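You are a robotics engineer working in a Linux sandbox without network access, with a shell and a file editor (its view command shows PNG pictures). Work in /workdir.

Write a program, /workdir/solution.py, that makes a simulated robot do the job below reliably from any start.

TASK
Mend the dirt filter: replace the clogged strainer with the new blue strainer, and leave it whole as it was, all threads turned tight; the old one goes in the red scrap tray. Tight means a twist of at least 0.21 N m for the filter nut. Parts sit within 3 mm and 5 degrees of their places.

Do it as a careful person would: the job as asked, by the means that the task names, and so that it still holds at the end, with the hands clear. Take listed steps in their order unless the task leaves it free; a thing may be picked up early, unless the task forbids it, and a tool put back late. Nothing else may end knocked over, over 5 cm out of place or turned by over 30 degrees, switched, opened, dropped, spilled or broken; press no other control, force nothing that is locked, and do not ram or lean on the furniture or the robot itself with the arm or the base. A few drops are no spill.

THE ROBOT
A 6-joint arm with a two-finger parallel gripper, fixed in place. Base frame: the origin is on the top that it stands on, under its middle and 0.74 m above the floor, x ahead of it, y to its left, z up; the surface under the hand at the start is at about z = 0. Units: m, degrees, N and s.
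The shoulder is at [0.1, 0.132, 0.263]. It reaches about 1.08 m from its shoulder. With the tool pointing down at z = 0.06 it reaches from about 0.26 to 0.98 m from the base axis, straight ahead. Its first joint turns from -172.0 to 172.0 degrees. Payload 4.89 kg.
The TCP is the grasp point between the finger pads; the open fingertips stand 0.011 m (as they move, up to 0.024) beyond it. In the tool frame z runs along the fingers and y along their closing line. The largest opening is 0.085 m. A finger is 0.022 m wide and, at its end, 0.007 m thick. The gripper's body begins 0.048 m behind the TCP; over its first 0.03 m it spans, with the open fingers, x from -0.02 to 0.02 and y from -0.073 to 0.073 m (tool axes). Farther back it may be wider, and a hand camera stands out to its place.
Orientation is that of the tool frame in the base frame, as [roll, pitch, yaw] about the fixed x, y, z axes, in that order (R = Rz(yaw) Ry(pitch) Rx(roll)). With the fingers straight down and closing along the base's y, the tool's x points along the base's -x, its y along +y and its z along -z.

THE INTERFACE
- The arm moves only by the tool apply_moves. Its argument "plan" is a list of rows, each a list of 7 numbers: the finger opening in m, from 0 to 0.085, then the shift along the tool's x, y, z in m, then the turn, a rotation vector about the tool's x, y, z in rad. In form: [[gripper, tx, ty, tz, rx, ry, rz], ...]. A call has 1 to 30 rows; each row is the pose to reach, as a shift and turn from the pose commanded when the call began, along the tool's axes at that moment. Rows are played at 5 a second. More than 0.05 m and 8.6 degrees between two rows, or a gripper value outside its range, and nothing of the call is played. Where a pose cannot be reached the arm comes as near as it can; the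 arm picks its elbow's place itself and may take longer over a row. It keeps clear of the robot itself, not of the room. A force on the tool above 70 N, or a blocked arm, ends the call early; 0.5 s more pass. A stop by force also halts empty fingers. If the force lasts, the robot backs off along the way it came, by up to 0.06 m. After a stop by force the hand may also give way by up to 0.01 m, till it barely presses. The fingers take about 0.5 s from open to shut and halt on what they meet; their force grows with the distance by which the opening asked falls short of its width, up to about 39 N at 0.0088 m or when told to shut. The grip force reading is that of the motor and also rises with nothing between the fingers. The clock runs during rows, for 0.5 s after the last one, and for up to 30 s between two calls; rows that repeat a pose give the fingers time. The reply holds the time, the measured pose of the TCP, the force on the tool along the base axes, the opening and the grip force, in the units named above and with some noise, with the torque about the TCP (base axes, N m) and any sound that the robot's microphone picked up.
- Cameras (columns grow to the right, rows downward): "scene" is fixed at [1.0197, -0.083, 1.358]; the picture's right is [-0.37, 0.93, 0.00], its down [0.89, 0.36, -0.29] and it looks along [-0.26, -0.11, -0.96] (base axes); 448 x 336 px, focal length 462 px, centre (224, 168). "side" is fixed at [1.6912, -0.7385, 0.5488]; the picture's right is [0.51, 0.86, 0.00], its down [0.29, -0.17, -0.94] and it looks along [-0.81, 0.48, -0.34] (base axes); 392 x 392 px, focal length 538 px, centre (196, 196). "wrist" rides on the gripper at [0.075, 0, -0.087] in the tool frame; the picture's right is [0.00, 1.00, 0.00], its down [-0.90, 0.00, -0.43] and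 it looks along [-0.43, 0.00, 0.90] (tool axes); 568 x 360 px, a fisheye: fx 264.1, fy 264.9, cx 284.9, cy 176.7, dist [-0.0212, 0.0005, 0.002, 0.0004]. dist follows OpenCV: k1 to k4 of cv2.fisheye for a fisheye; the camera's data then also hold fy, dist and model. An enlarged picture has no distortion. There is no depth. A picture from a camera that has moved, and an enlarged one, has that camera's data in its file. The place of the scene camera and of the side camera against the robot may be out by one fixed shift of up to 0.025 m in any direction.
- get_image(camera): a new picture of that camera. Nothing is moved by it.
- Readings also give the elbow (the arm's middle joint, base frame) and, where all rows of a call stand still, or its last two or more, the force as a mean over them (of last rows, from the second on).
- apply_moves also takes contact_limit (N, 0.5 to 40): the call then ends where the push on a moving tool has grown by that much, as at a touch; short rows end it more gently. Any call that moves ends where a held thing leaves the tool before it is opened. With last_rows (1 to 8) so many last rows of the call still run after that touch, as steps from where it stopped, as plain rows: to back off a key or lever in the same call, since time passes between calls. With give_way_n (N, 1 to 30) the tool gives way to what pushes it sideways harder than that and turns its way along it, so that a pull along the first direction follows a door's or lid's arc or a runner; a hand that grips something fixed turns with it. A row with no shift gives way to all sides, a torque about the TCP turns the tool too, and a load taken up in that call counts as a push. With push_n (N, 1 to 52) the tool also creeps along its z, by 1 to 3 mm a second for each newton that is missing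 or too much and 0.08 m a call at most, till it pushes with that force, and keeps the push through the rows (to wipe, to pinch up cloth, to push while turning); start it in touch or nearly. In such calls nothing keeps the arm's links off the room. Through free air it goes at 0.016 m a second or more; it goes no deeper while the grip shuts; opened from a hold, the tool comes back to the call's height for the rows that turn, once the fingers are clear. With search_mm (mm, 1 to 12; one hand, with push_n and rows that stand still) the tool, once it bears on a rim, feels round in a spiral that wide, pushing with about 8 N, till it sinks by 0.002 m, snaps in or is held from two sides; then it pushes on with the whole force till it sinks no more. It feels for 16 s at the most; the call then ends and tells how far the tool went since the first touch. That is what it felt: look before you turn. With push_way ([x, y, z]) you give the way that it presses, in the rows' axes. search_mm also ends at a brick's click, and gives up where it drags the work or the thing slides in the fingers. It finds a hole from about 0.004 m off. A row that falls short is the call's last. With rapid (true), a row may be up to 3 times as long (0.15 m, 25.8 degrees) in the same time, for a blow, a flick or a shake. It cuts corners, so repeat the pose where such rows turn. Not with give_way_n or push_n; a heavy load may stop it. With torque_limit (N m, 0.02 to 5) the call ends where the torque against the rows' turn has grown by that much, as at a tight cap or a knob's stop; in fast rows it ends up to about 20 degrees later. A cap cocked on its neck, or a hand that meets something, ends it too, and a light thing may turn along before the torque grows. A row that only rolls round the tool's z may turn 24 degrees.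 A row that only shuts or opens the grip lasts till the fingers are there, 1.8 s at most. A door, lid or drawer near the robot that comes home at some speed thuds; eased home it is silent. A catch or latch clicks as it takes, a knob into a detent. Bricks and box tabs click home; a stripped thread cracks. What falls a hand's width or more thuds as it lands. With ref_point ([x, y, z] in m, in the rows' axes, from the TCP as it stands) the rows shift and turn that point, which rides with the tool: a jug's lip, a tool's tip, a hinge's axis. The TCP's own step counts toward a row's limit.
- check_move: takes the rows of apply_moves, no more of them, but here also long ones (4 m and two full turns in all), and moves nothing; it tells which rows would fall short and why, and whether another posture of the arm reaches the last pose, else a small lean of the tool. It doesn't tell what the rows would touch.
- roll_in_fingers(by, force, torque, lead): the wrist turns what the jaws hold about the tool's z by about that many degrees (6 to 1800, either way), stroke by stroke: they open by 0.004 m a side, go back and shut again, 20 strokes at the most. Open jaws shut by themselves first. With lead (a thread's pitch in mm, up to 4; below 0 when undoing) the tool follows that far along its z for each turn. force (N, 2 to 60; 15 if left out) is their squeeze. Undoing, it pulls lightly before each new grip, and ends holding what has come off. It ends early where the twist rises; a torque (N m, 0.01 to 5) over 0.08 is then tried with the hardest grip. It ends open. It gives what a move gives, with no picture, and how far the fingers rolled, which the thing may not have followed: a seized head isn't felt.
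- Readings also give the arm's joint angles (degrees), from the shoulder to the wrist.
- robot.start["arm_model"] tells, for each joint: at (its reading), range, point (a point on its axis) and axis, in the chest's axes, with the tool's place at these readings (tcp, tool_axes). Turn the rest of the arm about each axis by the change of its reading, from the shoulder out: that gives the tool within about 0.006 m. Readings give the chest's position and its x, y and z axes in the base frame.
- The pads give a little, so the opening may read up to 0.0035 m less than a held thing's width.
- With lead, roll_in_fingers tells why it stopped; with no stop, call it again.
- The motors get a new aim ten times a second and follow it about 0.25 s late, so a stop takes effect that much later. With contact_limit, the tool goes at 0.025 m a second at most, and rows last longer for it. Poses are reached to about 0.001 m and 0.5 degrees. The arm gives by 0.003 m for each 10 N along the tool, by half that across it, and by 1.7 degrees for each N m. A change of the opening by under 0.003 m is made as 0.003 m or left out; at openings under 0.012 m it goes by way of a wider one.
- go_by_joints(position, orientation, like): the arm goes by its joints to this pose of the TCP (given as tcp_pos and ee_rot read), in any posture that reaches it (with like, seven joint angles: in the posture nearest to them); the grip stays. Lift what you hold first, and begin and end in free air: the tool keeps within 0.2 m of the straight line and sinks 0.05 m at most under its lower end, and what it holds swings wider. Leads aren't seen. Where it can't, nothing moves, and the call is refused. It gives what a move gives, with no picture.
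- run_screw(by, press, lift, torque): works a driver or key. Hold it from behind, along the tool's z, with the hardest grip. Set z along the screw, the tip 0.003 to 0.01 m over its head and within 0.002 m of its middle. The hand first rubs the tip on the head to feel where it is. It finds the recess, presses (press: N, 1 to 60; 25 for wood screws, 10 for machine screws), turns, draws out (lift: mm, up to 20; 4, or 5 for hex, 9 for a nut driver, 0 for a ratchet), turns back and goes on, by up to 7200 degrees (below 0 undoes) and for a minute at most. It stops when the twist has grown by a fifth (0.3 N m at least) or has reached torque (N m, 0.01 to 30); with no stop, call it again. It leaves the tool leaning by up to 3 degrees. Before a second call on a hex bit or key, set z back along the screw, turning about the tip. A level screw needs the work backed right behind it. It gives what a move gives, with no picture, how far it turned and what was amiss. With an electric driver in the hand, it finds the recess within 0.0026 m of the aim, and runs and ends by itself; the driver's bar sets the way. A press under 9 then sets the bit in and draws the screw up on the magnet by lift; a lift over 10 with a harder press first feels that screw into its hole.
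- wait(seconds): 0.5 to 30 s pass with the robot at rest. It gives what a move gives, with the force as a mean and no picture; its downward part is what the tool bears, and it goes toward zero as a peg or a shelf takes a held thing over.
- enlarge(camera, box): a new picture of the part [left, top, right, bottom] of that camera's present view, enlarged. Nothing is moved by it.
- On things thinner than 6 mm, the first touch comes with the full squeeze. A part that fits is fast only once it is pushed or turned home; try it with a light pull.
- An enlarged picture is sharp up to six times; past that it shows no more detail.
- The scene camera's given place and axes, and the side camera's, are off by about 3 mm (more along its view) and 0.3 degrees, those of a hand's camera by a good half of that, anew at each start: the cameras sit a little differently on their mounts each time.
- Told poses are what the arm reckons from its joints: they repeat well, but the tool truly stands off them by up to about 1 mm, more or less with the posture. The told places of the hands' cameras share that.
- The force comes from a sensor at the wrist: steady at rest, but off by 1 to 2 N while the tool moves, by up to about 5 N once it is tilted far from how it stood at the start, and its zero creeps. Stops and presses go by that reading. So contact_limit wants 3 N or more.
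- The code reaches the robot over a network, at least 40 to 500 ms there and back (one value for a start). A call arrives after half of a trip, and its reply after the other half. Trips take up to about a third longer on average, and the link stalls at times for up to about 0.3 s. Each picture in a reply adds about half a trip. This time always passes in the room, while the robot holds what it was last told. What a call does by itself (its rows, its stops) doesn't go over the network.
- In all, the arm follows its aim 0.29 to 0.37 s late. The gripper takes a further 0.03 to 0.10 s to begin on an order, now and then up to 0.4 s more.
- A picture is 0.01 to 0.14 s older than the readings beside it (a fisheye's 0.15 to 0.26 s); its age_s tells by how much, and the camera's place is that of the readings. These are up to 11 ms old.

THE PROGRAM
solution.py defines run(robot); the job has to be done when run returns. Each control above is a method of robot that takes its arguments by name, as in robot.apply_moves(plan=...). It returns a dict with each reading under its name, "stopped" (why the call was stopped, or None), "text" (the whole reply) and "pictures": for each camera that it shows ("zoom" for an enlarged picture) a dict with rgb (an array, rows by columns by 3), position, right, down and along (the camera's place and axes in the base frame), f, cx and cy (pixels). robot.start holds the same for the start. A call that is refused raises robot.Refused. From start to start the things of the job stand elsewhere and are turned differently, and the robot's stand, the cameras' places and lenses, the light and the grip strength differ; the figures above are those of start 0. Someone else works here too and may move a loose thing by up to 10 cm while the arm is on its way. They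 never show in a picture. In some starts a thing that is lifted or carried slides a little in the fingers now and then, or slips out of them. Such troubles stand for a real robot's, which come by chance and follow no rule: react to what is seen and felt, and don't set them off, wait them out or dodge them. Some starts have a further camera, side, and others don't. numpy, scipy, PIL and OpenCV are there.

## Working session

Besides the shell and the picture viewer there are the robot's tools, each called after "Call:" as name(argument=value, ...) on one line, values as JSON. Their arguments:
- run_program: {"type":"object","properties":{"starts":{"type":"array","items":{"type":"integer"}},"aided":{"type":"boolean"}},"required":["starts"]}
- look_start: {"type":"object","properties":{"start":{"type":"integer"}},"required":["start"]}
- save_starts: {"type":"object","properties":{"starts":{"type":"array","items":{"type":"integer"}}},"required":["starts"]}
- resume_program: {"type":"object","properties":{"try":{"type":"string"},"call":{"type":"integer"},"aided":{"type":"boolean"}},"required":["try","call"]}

Start 0 reads:
time: 0.0
tcp_pos: [0.5388, -0.0054, 0.3291]
ee_rot: [-180.0, 0.0, 180.0]
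contact_force: [0.0, 0.0, 0.0]
torque: [-0.01, 0.0, 0.0]
finger_gap: 0.0851
finger_force: 0.0
joint angles: [-16.9, -2.0, 0.0, 109.3, 107.3, 90.0, -16.9]
elbow: [0.0481, 0.0112, 0.6881]
chest position: [0.0001, 0.0001, 0.2632]
chest axes: [[1.0, 0.0001, 0.0], [-0.0001, 1.0, 0.0], [0.0, 0.0, 1.0]]
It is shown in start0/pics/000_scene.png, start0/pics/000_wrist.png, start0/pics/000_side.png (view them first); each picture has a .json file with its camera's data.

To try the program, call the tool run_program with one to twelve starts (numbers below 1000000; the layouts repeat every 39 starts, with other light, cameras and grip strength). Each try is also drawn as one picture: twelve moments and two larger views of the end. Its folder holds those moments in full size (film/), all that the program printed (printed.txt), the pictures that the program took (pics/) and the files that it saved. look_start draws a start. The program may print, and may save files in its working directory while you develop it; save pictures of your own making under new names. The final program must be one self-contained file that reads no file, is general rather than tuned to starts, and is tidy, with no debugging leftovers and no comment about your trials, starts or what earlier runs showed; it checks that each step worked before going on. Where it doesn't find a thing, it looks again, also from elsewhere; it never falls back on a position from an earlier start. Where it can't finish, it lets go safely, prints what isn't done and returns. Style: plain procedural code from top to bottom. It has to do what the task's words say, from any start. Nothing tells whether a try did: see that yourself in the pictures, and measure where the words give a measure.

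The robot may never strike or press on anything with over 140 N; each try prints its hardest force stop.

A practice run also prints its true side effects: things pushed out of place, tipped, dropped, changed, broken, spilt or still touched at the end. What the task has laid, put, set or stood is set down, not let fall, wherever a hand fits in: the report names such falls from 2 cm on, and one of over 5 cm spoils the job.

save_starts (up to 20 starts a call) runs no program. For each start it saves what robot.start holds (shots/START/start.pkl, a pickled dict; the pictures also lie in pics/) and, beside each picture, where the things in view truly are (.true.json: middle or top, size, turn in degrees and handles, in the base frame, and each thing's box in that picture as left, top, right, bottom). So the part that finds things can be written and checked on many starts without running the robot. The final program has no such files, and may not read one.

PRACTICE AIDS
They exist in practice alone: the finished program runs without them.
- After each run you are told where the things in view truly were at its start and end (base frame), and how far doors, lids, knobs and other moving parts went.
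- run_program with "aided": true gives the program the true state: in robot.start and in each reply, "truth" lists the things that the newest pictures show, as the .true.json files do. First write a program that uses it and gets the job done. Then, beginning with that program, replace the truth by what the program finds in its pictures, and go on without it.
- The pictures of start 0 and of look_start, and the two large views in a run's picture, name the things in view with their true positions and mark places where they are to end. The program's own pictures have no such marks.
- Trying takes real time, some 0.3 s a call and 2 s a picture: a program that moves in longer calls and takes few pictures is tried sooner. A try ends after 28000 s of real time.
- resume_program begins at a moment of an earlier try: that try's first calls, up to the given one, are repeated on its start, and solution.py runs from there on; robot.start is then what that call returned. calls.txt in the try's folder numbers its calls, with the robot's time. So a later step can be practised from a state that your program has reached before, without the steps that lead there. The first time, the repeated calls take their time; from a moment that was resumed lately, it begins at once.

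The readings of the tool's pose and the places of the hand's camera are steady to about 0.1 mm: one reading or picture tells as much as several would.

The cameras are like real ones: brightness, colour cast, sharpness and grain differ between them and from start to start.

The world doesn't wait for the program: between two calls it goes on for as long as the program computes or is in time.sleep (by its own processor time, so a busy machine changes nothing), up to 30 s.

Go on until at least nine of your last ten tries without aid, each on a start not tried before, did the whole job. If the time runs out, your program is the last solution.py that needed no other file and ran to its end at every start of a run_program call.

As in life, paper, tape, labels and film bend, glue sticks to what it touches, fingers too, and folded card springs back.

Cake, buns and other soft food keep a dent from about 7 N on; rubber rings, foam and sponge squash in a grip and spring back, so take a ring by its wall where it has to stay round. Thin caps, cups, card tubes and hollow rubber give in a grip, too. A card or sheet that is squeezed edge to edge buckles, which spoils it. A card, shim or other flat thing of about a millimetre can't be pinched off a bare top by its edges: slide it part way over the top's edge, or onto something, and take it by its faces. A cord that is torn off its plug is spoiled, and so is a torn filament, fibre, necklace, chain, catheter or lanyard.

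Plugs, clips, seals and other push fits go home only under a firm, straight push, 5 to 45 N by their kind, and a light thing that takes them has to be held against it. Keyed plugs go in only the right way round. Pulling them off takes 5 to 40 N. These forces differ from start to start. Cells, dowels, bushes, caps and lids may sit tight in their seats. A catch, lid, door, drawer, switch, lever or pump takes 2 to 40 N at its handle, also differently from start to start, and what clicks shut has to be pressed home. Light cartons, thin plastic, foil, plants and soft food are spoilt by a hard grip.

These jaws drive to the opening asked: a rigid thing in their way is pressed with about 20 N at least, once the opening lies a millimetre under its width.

```bash
cd /workdir; ls -laR . | head -50; cat start0/pics/*.json
```

```text
.:
total 16
drwxr-xr-x  4 agent agent 4096 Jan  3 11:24 .
drwxr-xr-x 22 root  root  4096 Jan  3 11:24 ..
drwxr-xr-x  2 agent agent 4096 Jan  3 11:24 pics
drwxr-xr-x  3 agent agent 4096 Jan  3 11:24 start0

./pics:
total 8
drwxr-xr-x 2 agent agent 4096 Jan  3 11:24 .
drwxr-xr-x 4 agent agent 4096 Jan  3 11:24 ..

./start0:
total 12
drwxr-xr-x 3 agent agent 4096 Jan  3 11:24 .
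drwxr-xr-x 4 agent agent 4096 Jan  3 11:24 ..
drwxr-xr-x 2 agent agent 4096 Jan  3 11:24 pics

./start0/pics:
total 784
drwxr-xr-x 2 agent agent   4096 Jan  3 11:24 .
drwxr-xr-x 3 agent agent   4096 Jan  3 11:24 ..
-rw-r--r-- 1 agent agent    196 Jan  1  1970 000_scene.json
-rw-r--r-- 1 agent agent 236972 Jan  1  1970 000_scene.png
-rw-r--r-- 1 agent agent    197 Jan  1  1970 000_side.json
-rw-r--r-- 1 agent agent 241359 Jan  1  1970 000_side.png
-rw-r--r-- 1 agent agent    270 Jan  1  1970 000_wrist.json
-rw-r--r-- 1 agent agent 302688 Jan  1  1970 000_wrist.png
{"position": [1.0197, -0.083, 1.358], "right": [-0.3729, 0.9279, 0.0], "down": [0.8893, 0.3574, -0.2852], "along": [-0.2647, -0.1064, -0.9585], "f": 461.6, "cx": 224.0, "cy": 168.0, "age_s": 0.09}{"position": [1.6912, -0.7385, 0.5488], "right": [0.5094, 0.8605, 0.0], "down": [0.2908, -0.1722, -0.9412], "along": [-0.8099, 0.4794, -0.338], "f": 538.5, "cx": 196.0, "cy": 196.0, "age_s": 0.088}{"position": [0.4655, -0.005, 0.4159], "right": [-0.0015, 1.0, -0.0017], "down": [0.9026, 0.002, 0.4306], "along": [0.4306, -0.001, -0.9026], "f": 264.1, "cx": 284.9, "cy": 176.7, "fy": 264.9, "dist": [-0.0212, 0.0005, 0.002, 0.0004], "model": "fisheye", "age_s": 0.214}
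```

View /workdir/start0/pics/000_scene.png

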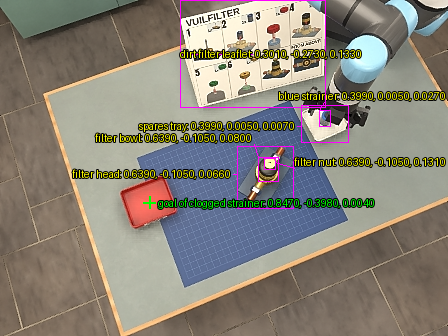

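View /workdir/start0/pics/000_wrist.png

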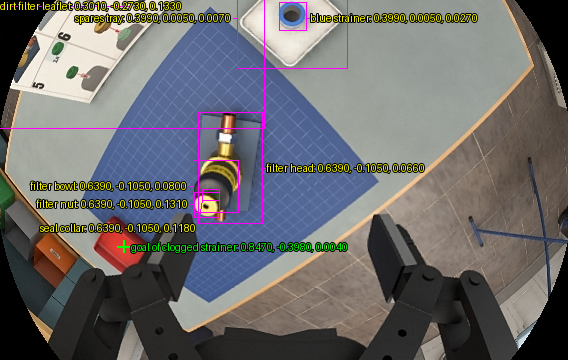

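View /workdir/start0/pics/000_side.png

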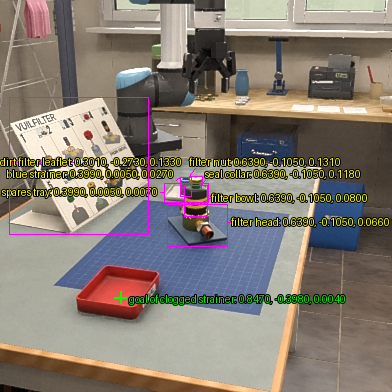

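Call:
save_starts(starts=[0,1,2,3,4,5,6,7,8,9,10,11,12,13,14,15,16,17,18,19])

```text
shots/0: start.pkl, pics/000_scene.true.json, pics/000_wrist.true.json, pics/000_side.true.json
shots/1: start.pkl, pics/000_scene.true.json, pics/000_wrist.true.json, pics/000_side.true.json
shots/2: start.pkl, pics/000_scene.true.json, pics/000_wrist.true.json, pics/000_side.true.json
shots/3: start.pkl, pics/000_scene.true.json, pics/000_wrist.true.json, pics/000_side.true.json
shots/4: start.pkl, pics/000_scene.true.json, pics/000_wrist.true.json, pics/000_side.true.json
shots/5: start.pkl, pics/000_scene.true.json, pics/000_wrist.true.json, pics/000_side.true.json
shots/6: start.pkl, pics/000_scene.true.json, pics/000_wrist.true.json, pics/000_side.true.json
shots/7: start.pkl, pics/000_scene.true.json, pics/000_wrist.true.json, pics/000_side.true.json
shots/8: start.pkl, pics/000_scene.true.json, pics/000_wrist.true.json, pics/000_side.true.json
shots/9: start.pkl, pics/000_scene.true.json, pics/000_wrist.true.json, pics/000_side.true.json
shots/10: start.pkl, pics/000_scene.true.json, pics/000_wrist.true.json, pics/000_side.true.json
shots/11: start.pkl, pics/000_scene.true.json, pics/000_wrist.true.json, pics/000_side.true.json
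shots/12: start.pkl, pics/000_scene.true.json, pics/000_wrist.true.json, pics/000_side.true.json
shots/13: start.pkl, pics/000_scene.true.json, pics/000_wrist.true.json, pics/000_side.true.json
shots/14: start.pkl, pics/000_scene.true.json, pics/000_wrist.true.json, pics/000_side.true.json
shots/15: start.pkl, pics/000_scene.true.json, pics/000_wrist.true.json, pics/000_side.true.json
shots/16: start.pkl, pics/000_scene.true.json, pics/000_wrist.true.json, pics/000_side.true.json
shots/17: start.pkl, pics/000_scene.true.json, pics/000_wrist.true.json, pics/000_side.true.json
shots/18: start.pkl, pics/000_scene.true.json, pics/000_wrist.true.json, pics/000_side.true.json
shots/19: start.pkl, pics/000_scene.true.json, pics/000_wrist.true.json, pics/000_side.true.json
```

```bash
cd /workdir; cat > solution.py <<'EOF'
import numpy as np
def run(robot):
    s = robot.start
    for k,v in s.items():
        if k!='pictures': print(k, v)
    r = robot.enlarge(camera="scene", box=[175,0,335,110])
    print(r['text'])
    r = robot.enlarge(camera="scene", box=[180,0,260,60])
    r = robot.enlarge(camera="scene", box=[250,0,330,60])
    r = robot.enlarge(camera="scene", box=[180,50,260,110])
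    r = robot.enlarge(camera="scene", box=[250,35,330,95])
    r = robot.enlarge(camera="side", box=[160,170,240,250])
    r = robot.enlarge(camera="side", box=[0,90,155,245])
    r = robot.enlarge(camera="wrist", box=[160,105,280,225])
    r = robot.enlarge(camera="wrist", box=[235,0,350,80])
    print({k:v for k,v in r['pictures']['zoom'].items() if k!='rgb'}, r['pictures']['zoom']['rgb'].shape)
EOF
nproc; free -g; python3 -c "import cv2, scipy, numpy; print(cv2.__version__, scipy.__version__, numpy.__version__)"; pip list 2>/dev/null
```

```text
2
               total        used        free      shared  buff/cache   available
Mem:               3           0           3           0           0           3
Swap:              0           0           0
4.12.0 1.16.1 2.3.5
```

Call:
run_program(starts=[0], aided=true)

```text
start 0: the program ran to its end; ended at 2 s after 9 calls; force stops 0; side effects: none; picture: runs/002_start0/film.png
truly, at the start (base frame, m): filter head middle [0.639, -0.105, 0.066], turned 170.0 degrees; blue strainer middle [0.399, 0.005, 0.027], turned 137.0 degrees; filter bowl middle [0.639, -0.105, 0.08], turned 170.0 degrees; seal collar middle [0.639, -0.105, 0.118], turned 170.0 degrees; filter nut middle [0.639, -0.105, 0.131], turned 170.0 degrees; scrap top [0.847, -0.398, 0.004], turned 134.0 degrees; spares tray middle [0.399, 0.005, 0.007], turned 137.0 degrees; dirt filter leaflet middle [0.301, -0.273, 0.133], turned 128.0 degrees
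truly, at the end (base frame, m): filter head middle [0.639, -0.105, 0.066], turned 170.0 degrees; blue strainer middle [0.399, 0.005, 0.027], turned 137.0 degrees; filter bowl middle [0.639, -0.105, 0.08], turned 170.0 degrees; seal collar middle [0.639, -0.105, 0.118], turned 170.0 degrees; filter nut middle [0.639, -0.105, 0.131], turned 170.0 degrees; scrap top [0.847, -0.398, 0.004], turned 134.0 degrees; spares tray middle [0.399, 0.005, 0.007], turned 137.0 degrees; dirt filter leaflet middle [0.301, -0.273, 0.133], turned 128.0 degrees
, [0.0, 0.0, 1.0]]
time 0.0
tcp_pos [0.5388, -0.0054, 0.3291]
ee_rot [-180.0, 0.0, 180.0]
contact_force [0.0, 0.0, 0.0]
torque [-0.01, 0.0, 0.0]
finger_gap 0.0851
finger_force 0.0
joint angles [-16.9, -2.0, 0.0, 109.3, 107.3, 90.0, -16.9]
elbow [0.0481, 0.0112, 0.6881]
chest position [0.0001, 0.0001, 0.2632]
chest axes [[1.0, 0.0001, 0.0], [-0.0001, 1.0, 0.0], [0.0, 0.0, 1.0]]
truth [{'name': 'filter head', 'centre': [0.639, -0.105, 0.066], 'size': [0.19, 0.1, 0.132], 'yaw': 170.0, 'tilt': 0, 'foot_top_z': [0.0, 0.132]}, {'name': 'blue strainer', 'centre': [0.399, 0.005, 0.027], 'size': [0.036, 0.036, 0.046], 'yaw': 137.0, 'tilt': 0, 'foot_top_z': [0.004, 0.05]}, {'name': 'filter bowl', 'centre': [0.639, -0.105, 0.08], 'size': [0.055, 0.055, 0.068], 'yaw': 170.0, 'tilt': 0, 'foot_top_z': [0.046, 0.114]}, {'name': 'seal collar', 'centre': [0.639, -0.105, 0.118], 'size': [0.025, 0.025, 0.009], 'yaw': 170.0, 'tilt': 0, 'foot_top_z': [0.114, 0.123]}, {'name': 'filter nut', 'centre': [0.639, -0.105, 0.131], 'size': [0.032, 0.032, 0.016], 'yaw': 170.0, 'tilt': 0, 'foot_top_z': [0.123, 0.139]}, {'name': 'scrap', 'top': [0.847, -0.398, 0.004], 'size': [0.134, 0.114], 'yaw': 134.0}, {'name': 'spares tray', 'centre': [0.399, 0.005, 0.007],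 'size': [0.12, 0.11, 0.014], 'yaw': 137.0, 'tilt': 0, 'foot_top_z': [0.0, 0.014]}, {'name': 'dirt filter leaflet', 'centre': [0.301, -0.273, 0.133], 'size': [0.42, 0.193, 0.265], 'yaw': 128.0, 'tilt': 0, 'foot_top_z': [0.0, 0.265]}]
arm_model {'at': [-16.9, -1.96, 0.0, 109.28, 107.34, 90.01, -16.94], 'range': [[-170.0, 170.0], [-95.0, 112.0], [0.0, 0.0], [2.0, 164.0], [-66.0, 273.0], [-170.0, 170.0], [-175.0, 175.0]], 'point': [[0.06, 0.0, 0.0], [0.1001, 0.132, 0.0], [0.1001, 0.132, 0.0], [0.0481, 0.0109, 0.4248], [0.4062, -0.0979, 0.3081], [0.4431, 0.0237, 0.3081], [0.5388, -0.0054, 0.2081]], 'axis': [[0.0, 0.0, 1.0], [0.2907, 0.9568, 0.0], [0.0, 0.0, 0.0], [0.2907, 0.9568, 0.0], [-0.2907, -0.9568, 0.0], [-0.9568, 0.2907, -0.0003], [0.0002, -0.0003, -1.0]], 'slides': [False, False, False, False, False, False, False], 'tcp': [0.5389, -0.0055, 0.0661], 'tool_axes': [[-1.0, -0.0008, -0.0002], [-0.0008, 1.0, -0.0003], [0.0002, -0.0003, -1.0]]}
2.80 times; it has an f, cx and cy of its own
{'position': array([ 0.4655, -0.005 ,  0.4161]), 'right': array([-0.0014,  1.    , -0.0019]), 'down': array([0.9025, 0.002 , 0.4307]), 'along': array([ 0.4307, -0.0012, -0.9025]), 'f': 1066.5, 'cx': 244.5, 'cy': 925.8, 'age_s': 0.225} (568, 568, 3)
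```

```bash
cd /workdir; ls -R runs/002_start0; cat runs/002_start0/calls.txt; head -c 3000 runs/002_start0/printed.txt; cat shots/0/pics/000_scene.true.json
```

```text
runs/002_start0:
calls.txt
film
film.png
pics
printed.txt
solution.py

runs/002_start0/film:
00_0s.png
01_0s.png
02_0s.png
03_0s.png
04_0s.png
05_0s.png
06_2s.png
07_2s.png
08_2s.png
09_2s.png
10_2s.png
11_2s.png

runs/002_start0/pics:
000_scene.json
000_scene.png
000_side.json
000_side.png
000_wrist.json
000_wrist.png
001_zoom.json
001_zoom.png
002_zoom.json
002_zoom.png
003_zoom.json
003_zoom.png
004_zoom.json
004_zoom.png
005_zoom.json
005_zoom.png
006_zoom.json
006_zoom.png
007_zoom.json
007_zoom.png
008_zoom.json
008_zoom.png
009_zoom.json
009_zoom.png
1 0.1 s enlarge
2 0.3 s enlarge
3 0.6 s enlarge
4 0.8 s enlarge
5 1.1 s enlarge
6 1.3 s enlarge
7 1.6 s enlarge
8 1.8 s enlarge
9 2.0 s enlarge
stopped None
text time: 0.0
tcp_pos: [0.5388, -0.0054, 0.3291]
ee_rot: [-180.0, 0.0, 180.0]
contact_force: [0.0, 0.0, 0.0]
torque: [-0.01, 0.0, 0.0]
finger_gap: 0.0851
finger_force: 0.0
joint angles: [-16.9, -2.0, 0.0, 109.3, 107.3, 90.0, -16.9]
elbow: [0.0481, 0.0112, 0.6881]
chest position: [0.0001, 0.0001, 0.2632]
chest axes: [[1.0, 0.0001, 0.0], [-0.0001, 1.0, 0.0], [0.0, 0.0, 1.0]]
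time 0.0
tcp_pos [0.5388, -0.0054, 0.3291]
ee_rot [-180.0, 0.0, 180.0]
contact_force [0.0, 0.0, 0.0]
torque [-0.01, 0.0, 0.0]
finger_gap 0.0851
finger_force 0.0
joint angles [-16.9, -2.0, 0.0, 109.3, 107.3, 90.0, -16.9]
elbow [0.0481, 0.0112, 0.6881]
chest position [0.0001, 0.0001, 0.2632]
chest axes [[1.0, 0.0001, 0.0], [-0.0001, 1.0, 0.0], [0.0, 0.0, 1.0]]
truth [{'name': 'filter head', 'centre': [0.639, -0.105, 0.066], 'size': [0.19, 0.1, 0.132], 'yaw': 170.0, 'tilt': 0, 'foot_top_z': [0.0, 0.132]}, {'name': 'blue strainer', 'centre': [0.399, 0.005, 0.027], 'size': [0.036, 0.036, 0.046], 'yaw': 137.0, 'tilt': 0, 'foot_top_z': [0.004, 0.05]}, {'name': 'filter bowl', 'centre': [0.639, -0.105, 0.08], 'size': [0.055, 0.055, 0.068], 'yaw': 170.0, 'tilt': 0, 'foot_top_z': [0.046, 0.114]}, {'name': 'seal collar', 'centre': [0.639, -0.105, 0.118], 'size': [0.025, 0.025, 0.009], 'yaw': 170.0, 'tilt': 0, 'foot_top_z': [0.114, 0.123]}, {'name': 'filter nut', 'centre': [0.639, -0.105, 0.131], 'size': [0.032, 0.032, 0.016], 'yaw': 170.0, 'tilt': 0, 'foot_top_z': [0.123, 0.139]}, {'name': 'scrap', 'top': [0.847, -0.398, 0.004], 'size': [0.134, 0.114], 'yaw': 134.0}, {'name': 'spares tray', 'centre': [0.399, 0.005, 0.007], 'size': [0.12, 0.11, 0.014], 'yaw': 137.0, 'tilt': 0, 'foot_top_z': [0.0, 0.014]}, {'name': 'dirt filter leaflet', 'centre': [0.301, -0.273, 0.133], 'size': [0.42, 0.193, 0.265], 'yaw': 128.0, 'tilt': 0, 'foot_top_z': [0.0, 0.265]}]
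arm_model {'at': [-16.9, -1.96, 0.0, 109.28, 107.34, 90.01, -16.94], 'range': [[-170.0, 170.0], [-95.0, 112.0], [0.0, 0.0], [2.0, 164.0], [-66.0, 273.0], [-170.0, 170.0], [-175.0, 175.0]], 'point': [[0.06, 0.0, 0.0], [0.1001, 0.132, 0.0], [0.1001, 0.132, 0.0], [0.0481, 0.0109, 0.4248], [0.4062, -0.0979, 0.3081], [0.4431, 0.0237, 0.3081], [0.5388, -0.0054, 0.2081]], 'axis': [[0.0, 0.0, 1.0], [0.2907, 0.9568, 0.0], [0.0, 0.0, 0.0], [0.2907, 0.9568, 0.0], [-0.2907, -0.9568, 0.0], [-0.9568, 0.2907, -0.0003], [0.0002, -0.0003, -1.0]], 'slides': [False, False, False, False, False, False, False], 'tcp': [0.5389, -0.0055, 0.0661], 'tool_axes': [[-1.0, -0.0008, -0.0002], [-0.0008, 1.0, -0.0003], [0.0002, -0.0003, -1.0]]}
2.80 times; it has an f, cx and cy of its own
{'position': array([ 0.4655, -0.005 ,  0.4161]), 'right': array([-0.0014,  1.    , -0.0019]), 'down': array([0.9025, 0.002 , 0.4307]), 'along': array([ 0.4307, -0.0012, -0.9025]), 'f': 1066.5, 'cx': 244.5, 'cy': 925.8, 'age_s': 0.225} (568, 568, 3)
{"time_s": 0.0, "things": [{"name": "filter head", "centre": [0.639, -0.105, 0.066], "size": [0.19, 0.1, 0.132], "yaw": 170.0, "tilt": 0, "foot_top_z": [0.0, 0.132], "box": [237, 146, 293, 208]}, {"name": "blue strainer", "centre": [0.399, 0.005, 0.027], "size": [0.036, 0.036, 0.046], "yaw": 137.0, "tilt": 0, "foot_top_z": [0.004, 0.05], "box": [319, 110, 330, 126]}, {"name": "filter bowl", "centre": [0.639, -0.105, 0.08], "size": [0.055, 0.055, 0.068], "yaw": 170.0, "tilt": 0, "foot_top_z": [0.046, 0.114], "box": [258, 157, 278, 181]}, {"name": "seal collar", "centre": [0.639, -0.105, 0.118], "size": [0.025, 0.025, 0.009], "yaw": 170.0, "tilt": 0, "foot_top_z": [0.114, 0.123]}, {"name": "filter nut", "centre": [0.639, -0.105, 0.131], "size": [0.032, 0.032, 0.016], "yaw": 170.0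, "tilt": 0, "foot_top_z": [0.123, 0.139], "box": [264, 158, 275, 169]}, {"name": "scrap", "top": [0.847, -0.398, 0.004], "size": [0.134, 0.114], "yaw": 134.0}, {"name": "spares tray", "centre": [0.399, 0.005, 0.007], "size": [0.12, 0.11, 0.014], "yaw": 137.0, "tilt": 0, "foot_top_z": [0.0, 0.014], "box": [301, 105, 348, 142]}, {"name": "dirt filter leaflet", "centre": [0.301, -0.273, 0.133], "size": [0.42, 0.193, 0.265], "yaw": 128.0, "tilt": 0, "foot_top_z": [0.0, 0.265], "box": [180, 0, 325, 107]}]}
```

View /workdir/runs/002_start0/pics/001_zoom.png

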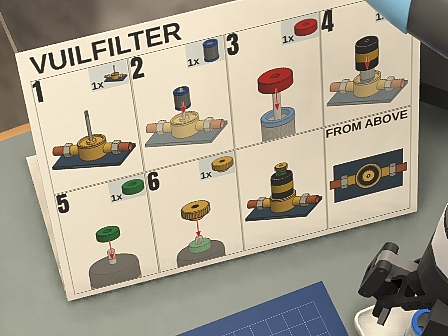

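```bash
cd /workdir; cat > mont.py <<'EOF'
import sys, cv2, numpy as np
# usage: mont.py out cols cellw files...
out, cols, w = sys.argv[1], int(sys.argv[2]), int(sys.argv[3])
ims=[cv2.imread(f) for f in sys.argv[4:]]
ims=[cv2.resize(i,(w,int(i.shape[0]*w/i.shape[1])),interpolation=cv2.INTER_AREA if i.shape[1]>w else cv2.INTER_CUBIC) for i in ims]
h=max(i.shape[0] for i in ims)
rows=(len(ims)+cols-1)//cols
M=np.zeros((rows*h,cols*w,3),np.uint8)
for k,i in enumerate(ims):
    M[k//cols*h:k//cols*h+i.shape[0], k%cols*w:(k%cols+1)*w]=i
cv2.imwrite(out,M)
EOF
P=runs/002_start0/pics; python3 mont.py /tmp/a.png 2 640 $P/002_zoom.png $P/003_zoom.png $P/004_zoom.png $P/005_zoom.png; python3 mont.py /tmp/b.png 2 560 $P/006_zoom.png $P/007_zoom.png $P/008_zoom.png $P/009_zoom.png
```

```text
(no output)
```

View /tmp/a.png

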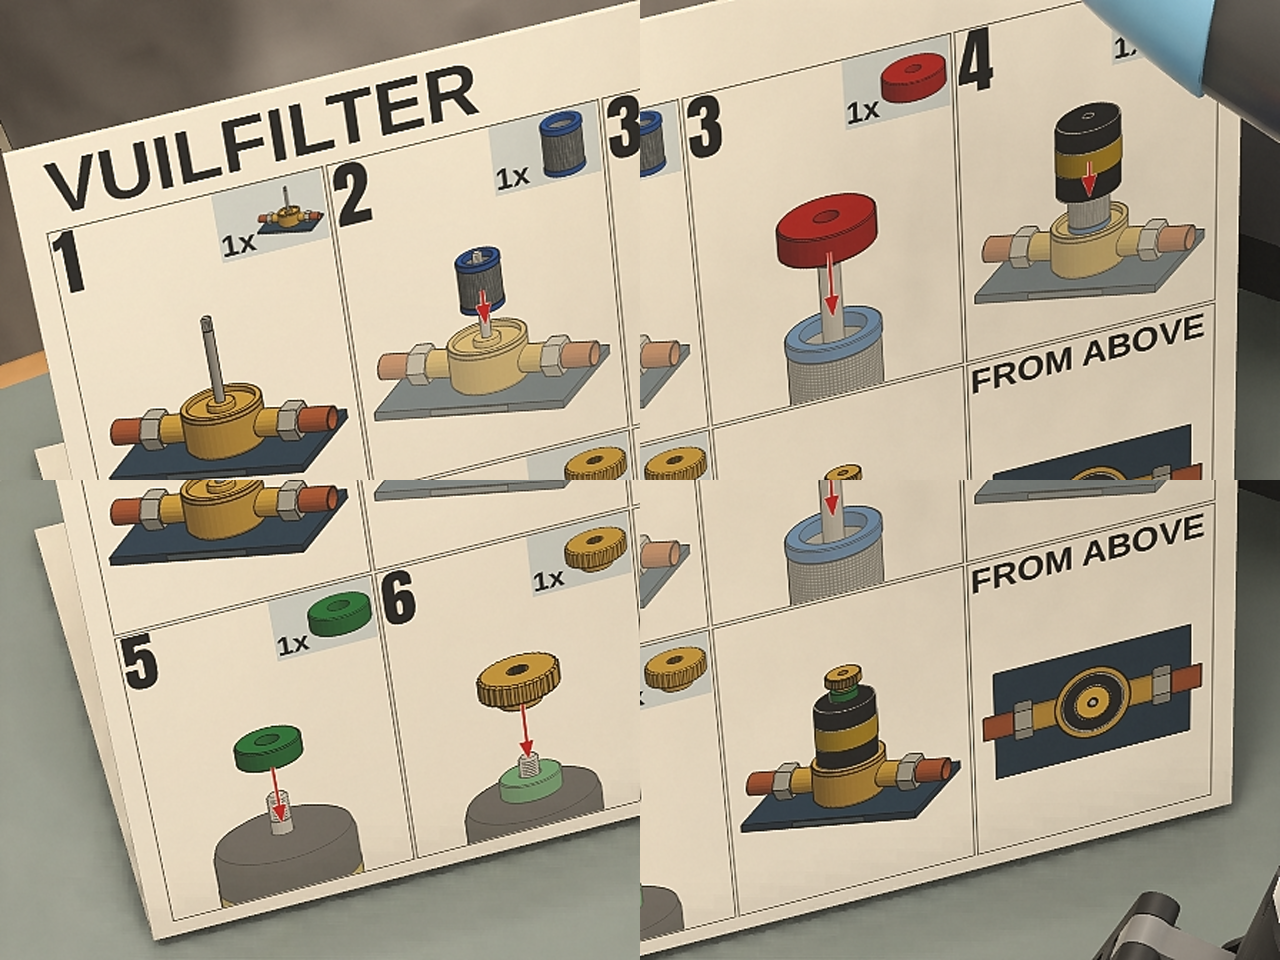

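View /tmp/b.png

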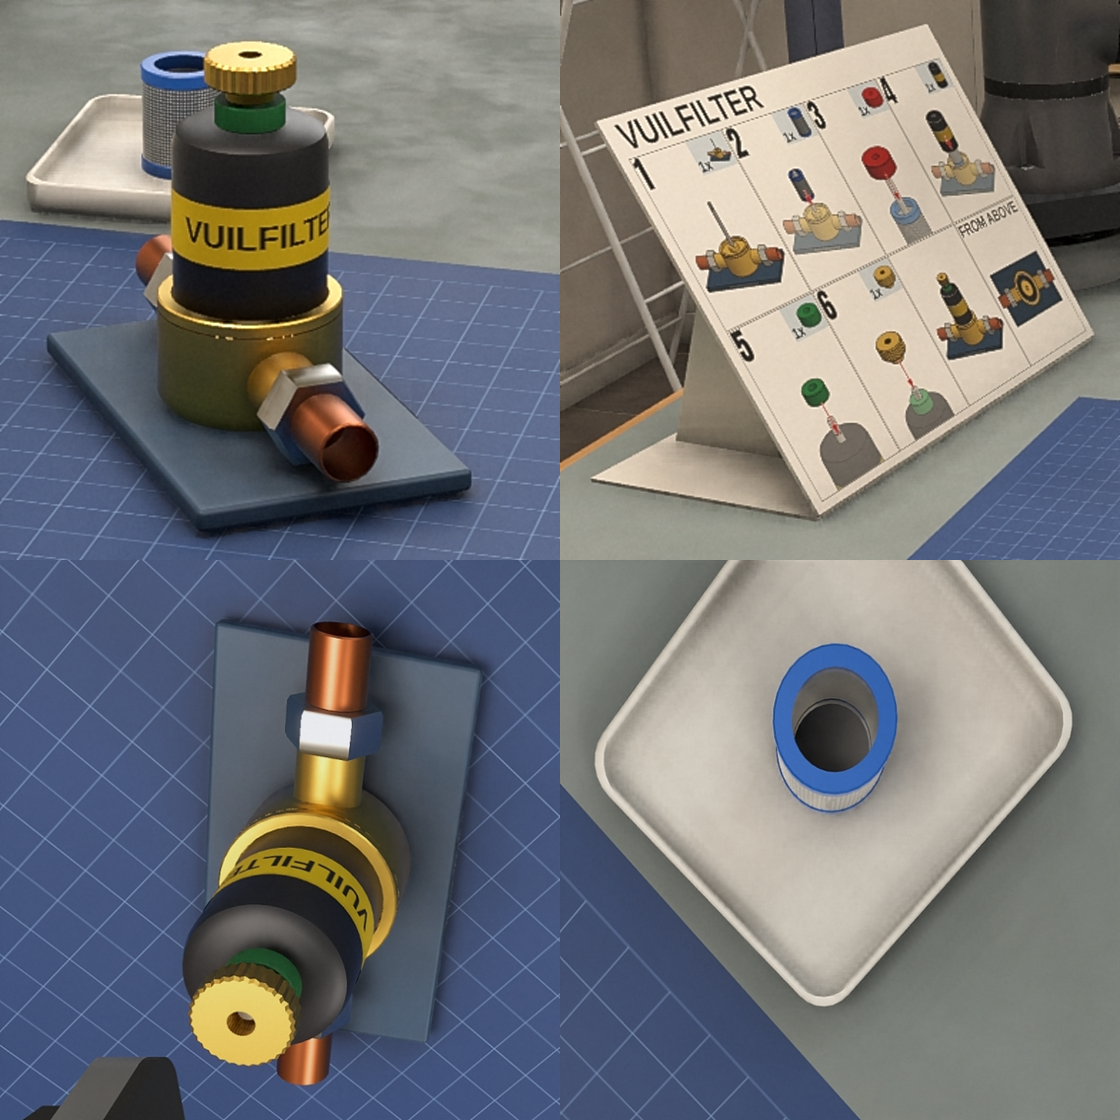

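Call:
save_starts(starts=[39,40])

```text
shots/39: start.pkl, pics/000_scene.true.json, pics/000_wrist.true.json, pics/000_side.true.json
shots/40: start.pkl, pics/000_scene.true.json, pics/000_wrist.true.json, pics/000_side.true.json
```

```bash
cd /workdir; cat > dump.py <<'EOF'
import pickle, json, glob, sys, numpy as np
for s in sorted(int(p.split('/')[1]) for p in glob.glob('shots/*')):
    st=pickle.load(open(f'shots/{s}/start.pkl','rb'))
    th={}
    for f in glob.glob(f'shots/{s}/pics/*.true.json'):
        for t in json.load(open(f))['things']: th[t['name']]=t
    print('==',s, st['tcp_pos'], st['ee_rot'], {k:(v['rgb'].shape[:2], np.round(v['position'],2).tolist(), v['f']) for k,v in st['pictures'].items()})
    print('   ', ' | '.join(f"{n}: {t.get('centre',t.get('top'))} {t['size']} {t['yaw']}" for n,t in th.items()))
EOF
python3 dump.py; python3 mont.py /tmp/a.png 4 448 $(for i in $(seq 0 19); do echo shots/$i/pics/000_scene.png; done)
```

```text
== 0 [0.5388, -0.0054, 0.3291] [-180.0, 0.0, 180.0] {'scene': ((336, 448), [1.02, -0.08, 1.36], 461.6), 'wrist': ((360, 568), [0.47, -0.0, 0.42], 264.1), 'side': ((392, 392), [1.69, -0.74, 0.55], 538.5)}
    filter head: [0.639, -0.105, 0.066] [0.19, 0.1, 0.132] 170.0 | blue strainer: [0.399, 0.005, 0.027] [0.036, 0.036, 0.046] 137.0 | filter bowl: [0.639, -0.105, 0.08] [0.055, 0.055, 0.068] 170.0 | seal collar: [0.639, -0.105, 0.118] [0.025, 0.025, 0.009] 170.0 | filter nut: [0.639, -0.105, 0.131] [0.032, 0.032, 0.016] 170.0 | scrap: [0.847, -0.398, 0.004] [0.134, 0.114] 134.0 | spares tray: [0.399, 0.005, 0.007] [0.12, 0.11, 0.014] 137.0 | dirt filter leaflet: [0.301, -0.273, 0.133] [0.42, 0.193, 0.265] 128.0
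== 1 [0.6337, -0.0568, 0.3199] [180.0, 0.1, 180.0] {'scene': ((336, 448), [0.64, 0.21, 1.02], 397.3), 'wrist': ((360, 568), [0.56, -0.06, 0.41], 264.1), 'side': ((392, 392), [0.13, 0.56, 0.45], 412.8)}
    filter head: [0.607, -0.089, 0.066] [0.19, 0.1, 0.132] 133.0 | blue strainer: [0.368, 0.099, 0.027] [0.036, 0.036, 0.046] 144.0 | filter bowl: [0.607, -0.089, 0.08] [0.055, 0.055, 0.068] 133.0 | seal collar: [0.607, -0.089, 0.118] [0.025, 0.025, 0.009] 133.0 | filter nut: [0.607, -0.089, 0.131] [0.032, 0.032, 0.016] 133.0 | scrap: [0.892, -0.277, 0.004] [0.134, 0.114] 141.0 | dirt filter leaflet: [0.34, -0.204, 0.133] [0.42, 0.193, 0.265] 155.0 | spares tray: [0.368, 0.099, 0.007] [0.12, 0.11, 0.014] 144.0
== 2 [0.6017, 0.0934, 0.3829] [-180.0, 0.0, -180.0] {'scene': ((336, 448), [1.02, -0.26, 1.32], 461.6), 'wrist': ((360, 568), [0.53, 0.09, 0.47], 264.1), 'side': ((392, 392), [1.48, -0.19, 0.33], 406.6)}
    filter head: [0.571, -0.015, 0.066] [0.19, 0.1, 0.132] 111.0 | blue strainer: [0.35, 0.082, 0.027] [0.036, 0.036, 0.046] 126.0 | filter bowl: [0.571, -0.015, 0.08] [0.055, 0.055, 0.068] 111.0 | seal collar: [0.571, -0.015, 0.118] [0.025, 0.025, 0.009] 111.0 | filter nut: [0.571, -0.015, 0.131] [0.032, 0.032, 0.016] 111.0 | scrap: [0.815, -0.318, 0.004] [0.134, 0.114] 134.0
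== 3 [0.5757, -0.1021, 0.3537] [180.0, 0.0, 180.0] {'scene': ((336, 448), [0.71, -0.3, 1.02], 353.6), 'wrist': ((360, 568), [0.5, -0.1, 0.44], 264.1), 'side': ((392, 392), [1.34, -0.33, 0.48], 464.9)}
    filter head: [0.45, -0.19, 0.066] [0.19, 0.1, 0.132] 127.0 | blue strainer: [0.3, -0.016, 0.027] [0.036, 0.036, 0.046] 119.0 | filter bowl: [0.45, -0.19, 0.08] [0.055, 0.055, 0.068] 127.0 | seal collar: [0.45, -0.19, 0.118] [0.025, 0.025, 0.009] 127.0 | filter nut: [0.45, -0.19, 0.131] [0.032, 0.032, 0.016] 127.0 | scrap: [0.711, -0.463, 0.004] [0.134, 0.114] 129.0
== 4 [0.2923, -0.4816, 0.3302] [-180.0, 0.0, 180.0] {'scene': ((336, 448), [0.63, -0.5, 0.99], 370.6), 'wrist': ((360, 568), [0.22, -0.48, 0.42], 264.1), 'side': ((392, 392), [1.08, -0.77, 0.48], 516.4)}
    filter head: [0.253, -0.534, 0.066] [0.19, 0.1, 0.132] 157.0 | blue strainer: [0.01, -0.355, 0.027] [0.036, 0.036, 0.046] 124.0 | filter bowl: [0.253, -0.534, 0.08] [0.055, 0.055, 0.068] 157.0 | seal collar: [0.253, -0.534, 0.118] [0.025, 0.025, 0.009] 157.0 | filter nut: [0.253, -0.534, 0.131] [0.032, 0.032, 0.016] 157.0 | scrap: [0.522, -0.755, 0.004] [0.134, 0.114] 137.0 | dirt filter leaflet: [0.092, -0.764, 0.133] [0.42, 0.193, 0.265] 130.0
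== 5 [0.5796, 0.1735, 0.3088] [180.0, 0.0, 180.0] {'scene': ((336, 448), [0.41, -0.36, 1.36], 461.6), 'wrist': ((360, 568), [0.51, 0.17, 0.4], 264.1), 'side': ((392, 392), [0.54, 0.77, 0.43], 362.2)}
    filter head: [0.509, 0.0, 0.066] [0.19, 0.1, 0.132] 167.0 | blue strainer: [0.27, 0.114, 0.027] [0.036, 0.036, 0.046] 143.0 | filter bowl: [0.509, 0.0, 0.08] [0.055, 0.055, 0.068] 167.0 | seal collar: [0.509, 0.0, 0.118] [0.025, 0.025, 0.009] 167.0 | filter nut: [0.509, 0.0, 0.131] [0.032, 0.032, 0.016] 167.0 | scrap: [0.801, -0.255, 0.004] [0.134, 0.114] 140.0 | spares tray: [0.27, 0.114, 0.007] [0.12, 0.11, 0.014] 143.0
== 6 [0.5594, -0.0371, 0.3038] [180.0, 0.0, -180.0] {'scene': ((336, 448), [0.75, 0.28, 1.37], 461.6), 'wrist': ((360, 568), [0.49, -0.04, 0.39], 264.1), 'side': ((392, 392), [1.84, -0.04, 0.64], 538.5)}
    filter head: [0.606, 0.001, 0.066] [0.19, 0.1, 0.132] 138.0 | blue strainer: [0.377, 0.043, 0.027] [0.036, 0.036, 0.046] 134.0 | filter bowl: [0.606, 0.001, 0.08] [0.055, 0.055, 0.068] 138.0 | seal collar: [0.606, 0.001, 0.118] [0.025, 0.025, 0.009] 138.0 | filter nut: [0.606, 0.001, 0.131] [0.032, 0.032, 0.016] 138.0 | scrap: [0.884, -0.307, 0.004] [0.134, 0.114] 139.0 | spares tray: [0.377, 0.043, 0.007] [0.12, 0.11, 0.014] 134.0 | dirt filter leaflet: [0.343, -0.24, 0.133] [0.42, 0.193, 0.265] 145.0
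== 7 [0.3121, 0.3479, 0.3191] [180.0, 0.0, 180.0] {'scene': ((336, 448), [0.04, 0.78, 1.03], 290.6), 'wrist': ((360, 568), [0.24, 0.35, 0.41], 264.1), 'side': ((392, 392), [-1.0, 0.4, 0.54], 538.5)}
    filter head: [0.002, 0.544, 0.066] [0.19, 0.1, 0.132] -116.0 | blue strainer: [-0.064, 0.334, 0.027] [0.036, 0.036, 0.046] -115.0 | filter bowl: [0.002, 0.544, 0.08] [0.055, 0.055, 0.068] -116.0 | seal collar: [0.002, 0.544, 0.118] [0.025, 0.025, 0.009] -116.0 | filter nut: [0.002, 0.544, 0.131] [0.032, 0.032, 0.016] -116.0 | scrap: [0.275, 0.864, 0.004] [0.134, 0.114] -128.0 | dirt filter leaflet: [0.226, 0.379, 0.133] [0.42, 0.193, 0.265] -128.0
== 8 [0.6151, -0.016, 0.3602] [179.9, 0.0, -180.0] {'scene': ((336, 448), [1.07, 0.01, 1.31], 461.6), 'wrist': ((360, 568), [0.54, -0.02, 0.45], 264.1), 'side': ((392, 392), [1.46, -0.06, 0.47], 411.5)}
    filter head: [0.573, -0.022, 0.066] [0.19, 0.1, 0.132] 152.0 | blue strainer: [0.37, 0.05, 0.027] [0.036, 0.036, 0.046] 117.0 | filter bowl: [0.573, -0.022, 0.08] [0.055, 0.055, 0.068] 152.0 | seal collar: [0.573, -0.022, 0.118] [0.025, 0.025, 0.009] 152.0 | filter nut: [0.573, -0.022, 0.131] [0.032, 0.032, 0.016] 152.0 | scrap: [0.869, -0.301, 0.004] [0.134, 0.114] 140.0 | spares tray: [0.37, 0.05, 0.007] [0.12, 0.11, 0.014] 117.0
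== 9 [0.3118, -0.408, 0.3329] [-180.0, 0.0, -180.0] {'scene': ((336, 448), [0.74, 0.17, 1.34], 461.6), 'wrist': ((360, 568), [0.24, -0.41, 0.42], 264.1), 'side': ((392, 392), [1.33, -0.31, 0.37], 471.9)}
    filter head: [0.494, -0.087, 0.066] [0.19, 0.1, 0.132] 170.0 | blue strainer: [0.278, 0.095, 0.027] [0.036, 0.036, 0.046] 164.0 | filter bowl: [0.494, -0.087, 0.08] [0.055, 0.055, 0.068] 170.0 | seal collar: [0.494, -0.087, 0.118] [0.025, 0.025, 0.009] 170.0 | filter nut: [0.494, -0.087, 0.131] [0.032, 0.032, 0.016] 170.0 | scrap: [0.754, -0.307, 0.004] [0.134, 0.114] 136.0 | dirt filter leaflet: [0.298, -0.303, 0.133] [0.42, 0.193, 0.265] 137.0
== 10 [0.5376, -0.1229, 0.3485] [179.9, 0.0, 179.9] {'scene': ((336, 448), [0.81, 0.04, 1.02], 434.2), 'wrist': ((360, 568), [0.46, -0.12, 0.44], 264.1), 'side': ((392, 392), [1.44, -0.4, 0.39], 466.9)}
    filter head: [0.617, -0.056, 0.066] [0.19, 0.1, 0.132] 159.0 | blue strainer: [0.394, 0.077, 0.027] [0.036, 0.036, 0.046] 134.0 | filter bowl: [0.617, -0.056, 0.08] [0.055, 0.055, 0.068] 159.0 | seal collar: [0.617, -0.056, 0.118] [0.025, 0.025, 0.009] 159.0 | filter nut: [0.617, -0.056, 0.131] [0.032, 0.032, 0.016] 159.0 | scrap: [0.897, -0.268, 0.004] [0.134, 0.114] 141.0 | dirt filter leaflet: [0.327, -0.205, 0.133] [0.42, 0.193, 0.265] 132.0 | spares tray: [0.394, 0.077, 0.007] [0.12, 0.11, 0.014] 134.0
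== 11 [0.2898, -0.3422, 0.3672] [-179.9, 0.0, 179.9] {'scene': ((336, 448), [0.76, -0.31, 1.06], 300.5), 'wrist': ((360, 568), [0.22, -0.34, 0.45], 264.1), 'side': ((392, 392), [1.4, -0.57, 0.35], 477.4)}
    filter head: [0.612, -0.099, 0.066] [0.19, 0.1, 0.132] 158.0 | blue strainer: [0.357, 0.012, 0.027] [0.036, 0.036, 0.046] 123.0 | filter bowl: [0.612, -0.099, 0.08] [0.055, 0.055, 0.068] 158.0 | seal collar: [0.612, -0.099, 0.118] [0.025, 0.025, 0.009] 158.0 | filter nut: [0.612, -0.099, 0.131] [0.032, 0.032, 0.016] 158.0 | scrap: [0.866, -0.394, 0.004] [0.134, 0.114] 136.0 | dirt filter leaflet: [0.365, -0.295, 0.133] [0.42, 0.193, 0.265] 131.0
== 12 [0.2569, -0.3499, 0.3162] [180.0, 0.0, 180.0] {'scene': ((336, 448), [0.27, -0.45, 1.09], 297.6), 'wrist': ((360, 568), [0.18, -0.35, 0.4], 264.1), 'side': ((392, 392), [1.53, -0.75, 0.4], 538.5)}
    filter head: [0.267, -0.464, 0.066] [0.19, 0.1, 0.132] 127.0 | blue strainer: [0.067, -0.327, 0.027] [0.036, 0.036, 0.046] 123.0 | filter bowl: [0.267, -0.464, 0.08] [0.055, 0.055, 0.068] 127.0 | seal collar: [0.267, -0.464, 0.118] [0.025, 0.025, 0.009] 127.0 | filter nut: [0.267, -0.464, 0.131] [0.032, 0.032, 0.016] 127.0 | scrap: [0.525, -0.74, 0.004] [0.134, 0.114] 132.0 | spares tray: [0.067, -0.327, 0.007] [0.12, 0.11, 0.014] 123.0 | dirt filter leaflet: [-0.028, -0.543, 0.133] [0.42, 0.193, 0.265] 143.0
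== 13 [0.2647, -0.5395, 0.3106] [180.0, 0.0, 180.0] {'scene': ((336, 448), [0.73, 0.02, 1.01], 347.5), 'wrist': ((360, 568), [0.19, -0.54, 0.4], 264.1), 'side': ((392, 392), [1.73, -0.21, 0.52], 538.5)}
    filter head: [0.566, -0.166, 0.066] [0.19, 0.1, 0.132] 141.0 | blue strainer: [0.379, 0.017, 0.027] [0.036, 0.036, 0.046] 156.0 | filter bowl: [0.566, -0.166, 0.08] [0.055, 0.055, 0.068] 141.0 | seal collar: [0.566, -0.166, 0.118] [0.025, 0.025, 0.009] 141.0 | filter nut: [0.566, -0.166, 0.131] [0.032, 0.032, 0.016] 141.0 | scrap: [0.819, -0.404, 0.004] [0.134, 0.114] 132.0 | dirt filter leaflet: [0.392, -0.351, 0.133] [0.42, 0.193, 0.265] 139.0
== 14 [0.5047, 0.0231, 0.3243] [180.0, 0.0, -180.0] {'scene': ((336, 448), [0.93, -0.09, 1.0], 381.4), 'wrist': ((360, 568), [0.43, 0.02, 0.41], 264.1), 'side': ((392, 392), [0.33, 0.63, 0.32], 486.3)}
    filter head: [0.581, -0.053, 0.066] [0.19, 0.1, 0.132] 113.0 | blue strainer: [0.359, 0.039, 0.027] [0.036, 0.036, 0.046] 154.0 | filter bowl: [0.581, -0.053, 0.08] [0.055, 0.055, 0.068] 113.0 | seal collar: [0.581, -0.053, 0.118] [0.025, 0.025, 0.009] 113.0 | filter nut: [0.581, -0.053, 0.131] [0.032, 0.032, 0.016] 113.0 | scrap: [0.847, -0.372, 0.004] [0.134, 0.114] 135.0 | spares tray: [0.359, 0.039, 0.007] [0.12, 0.11, 0.014] 154.0 | dirt filter leaflet: [0.377, -0.316, 0.133] [0.42, 0.193, 0.265] 124.0
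== 15 [0.4713, -0.3897, 0.3633] [180.0, 0.0, -180.0] {'scene': ((336, 448), [0.66, -0.52, 0.96], 388.8), 'wrist': ((360, 568), [0.4, -0.39, 0.45], 264.1), 'side': ((392, 392), [1.38, -0.85, 0.65], 538.5)}
    filter head: [0.23, -0.523, 0.066] [0.19, 0.1, 0.132] 116.0 | blue strainer: [0.019, -0.411, 0.027] [0.036, 0.036, 0.046] 137.0 | filter bowl: [0.23, -0.523, 0.08] [0.055, 0.055, 0.068] 116.0 | seal collar: [0.23, -0.523, 0.118] [0.025, 0.025, 0.009] 116.0 | filter nut: [0.23, -0.523, 0.131] [0.032, 0.032, 0.016] 116.0 | scrap: [0.505, -0.769, 0.004] [0.134, 0.114] 137.0
== 16 [0.1317, -0.4174, 0.3627] [-179.9, 0.1, -180.0] {'scene': ((336, 448), [0.54, -0.47, 1.01], 383.9), 'wrist': ((360, 568), [0.06, -0.42, 0.45], 264.1), 'side': ((392, 392), [0.8, -1.26, 0.33], 392.2)}
    filter head: [0.363, -0.474, 0.066] [0.19, 0.1, 0.132] 91.0 | blue strainer: [0.259, -0.233, 0.027] [0.036, 0.036, 0.046] 80.0 | filter bowl: [0.363, -0.474, 0.08] [0.055, 0.055, 0.068] 91.0 | seal collar: [0.363, -0.474, 0.118] [0.025, 0.025, 0.009] 91.0 | filter nut: [0.363, -0.474, 0.131] [0.032, 0.032, 0.016] 91.0 | scrap: [0.293, -0.853, 0.004] [0.134, 0.114] 88.0 | dirt filter leaflet: [0.001, -0.516, 0.133] [0.42, 0.193, 0.265] 100.0 | spares tray: [0.259, -0.233, 0.007] [0.12, 0.11, 0.014] 80.0
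== 17 [0.3867, -0.1972, 0.3679] [-180.0, 0.0, -180.0] {'scene': ((336, 448), [0.81, -0.08, 1.03], 443.8), 'wrist': ((360, 568), [0.31, -0.2, 0.45], 264.1), 'side': ((392, 392), [1.25, -0.65, 0.48], 425.4)}
    filter head: [0.572, -0.052, 0.066] [0.19, 0.1, 0.132] 122.0 | blue strainer: [0.339, 0.057, 0.027] [0.036, 0.036, 0.046] 127.0 | filter bowl: [0.572, -0.052, 0.08] [0.055, 0.055, 0.068] 122.0 | seal collar: [0.572, -0.052, 0.118] [0.025, 0.025, 0.009] 122.0 | filter nut: [0.572, -0.052, 0.131] [0.032, 0.032, 0.016] 122.0 | scrap: [0.818, -0.379, 0.004] [0.134, 0.114] 132.0 | dirt filter leaflet: [0.29, -0.215, 0.133] [0.42, 0.193, 0.265] 120.0 | spares tray: [0.339, 0.057, 0.007] [0.12, 0.11, 0.014] 127.0
== 18 [0.2644, -0.3609, 0.3693] [-179.9, 0.0, -180.0] {'scene': ((336, 448), [0.6, 0.06, 1.04], 455.1), 'wrist': ((360, 568), [0.19, -0.36, 0.46], 264.1), 'side': ((392, 392), [1.38, 0.66, 0.47], 538.5)}
    filter head: [0.445, -0.218, 0.066] [0.19, 0.1, 0.132] 161.0 | blue strainer: [0.193, -0.231, 0.027] [0.036, 0.036, 0.046] 166.0 | filter bowl: [0.445, -0.218, 0.08] [0.055, 0.055, 0.068] 161.0 | seal collar: [0.445, -0.218, 0.118] [0.025, 0.025, 0.009] 161.0 | filter nut: [0.445, -0.218, 0.131] [0.032, 0.032, 0.016] 161.0 | scrap: [0.838, -0.233, 0.004] [0.134, 0.114] 174.0 | dirt filter leaflet: [0.323, -0.494, 0.133] [0.42, 0.193, 0.265] -176.0 | spares tray: [0.193, -0.231, 0.007] [0.12, 0.11, 0.014] 166.0
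== 19 [0.3218, -0.4513, 0.3492] [-179.9, 0.0, -180.0] {'scene': ((336, 448), [0.77, -0.38, 1.0], 361.8), 'wrist': ((360, 568), [0.25, -0.45, 0.44], 264.1), 'side': ((392, 392), [1.37, -0.36, 0.42], 381.5)}
    filter head: [0.611, -0.127, 0.066] [0.19, 0.1, 0.132] 116.0 | blue strainer: [0.362, 0.027, 0.027] [0.036, 0.036, 0.046] 148.0 | filter bowl: [0.611, -0.127, 0.08] [0.055, 0.055, 0.068] 116.0 | seal collar: [0.611, -0.127, 0.118] [0.025, 0.025, 0.009] 116.0 | filter nut: [0.611, -0.127, 0.131] [0.032, 0.032, 0.016] 116.0 | scrap: [0.806, -0.422, 0.004] [0.134, 0.114] 130.0 | dirt filter leaflet: [0.38, -0.351, 0.133] [0.42, 0.193, 0.265] 142.0
== 39 [0.3865, -0.4799, 0.2816] [180.0, 0.0, 180.0] {'scene': ((336, 448), [0.73, -0.18, 1.05], 306.0), 'wrist': ((360, 568), [0.31, -0.48, 0.37], 264.1), 'side': ((392, 392), [1.36, -0.64, 0.34], 396.1)}
    filter head: [0.639, -0.105, 0.066] [0.19, 0.1, 0.132] 170.0 | blue strainer: [0.399, 0.005, 0.027] [0.036, 0.036, 0.046] 137.0 | filter bowl: [0.639, -0.105, 0.08] [0.055, 0.055, 0.068] 170.0 | seal collar: [0.639, -0.105, 0.118] [0.025, 0.025, 0.009] 170.0 | filter nut: [0.639, -0.105, 0.131] [0.032, 0.032, 0.016] 170.0 | scrap: [0.847, -0.398, 0.004] [0.134, 0.114] 134.0 | dirt filter leaflet: [0.295, -0.28, 0.133] [0.42, 0.193, 0.265] 125.0
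== 40 [0.4725, 0.0854, 0.3697] [-180.0, 0.0, -180.0] {'scene': ((336, 448), [0.83, 0.15, 1.02], 461.6), 'wrist': ((360, 568), [0.4, 0.09, 0.46], 264.1), 'side': ((392, 392), [1.52, -0.1, 0.36], 468.9)}
    filter head: [0.607, -0.089, 0.066] [0.19, 0.1, 0.132] 133.0 | blue strainer: [0.368, 0.099, 0.027] [0.036, 0.036, 0.046] 144.0 | filter bowl: [0.607, -0.089, 0.08] [0.055, 0.055, 0.068] 133.0 | seal collar: [0.607, -0.089, 0.118] [0.025, 0.025, 0.009] 133.0 | filter nut: [0.607, -0.089, 0.131] [0.032, 0.032, 0.016] 133.0 | scrap: [0.892, -0.276, 0.004] [0.134, 0.114] 141.0 | spares tray: [0.368, 0.099, 0.007] [0.12, 0.11, 0.014] 144.0 | dirt filter leaflet: [0.34, -0.204, 0.133] [0.42, 0.193, 0.265] 156.0
```

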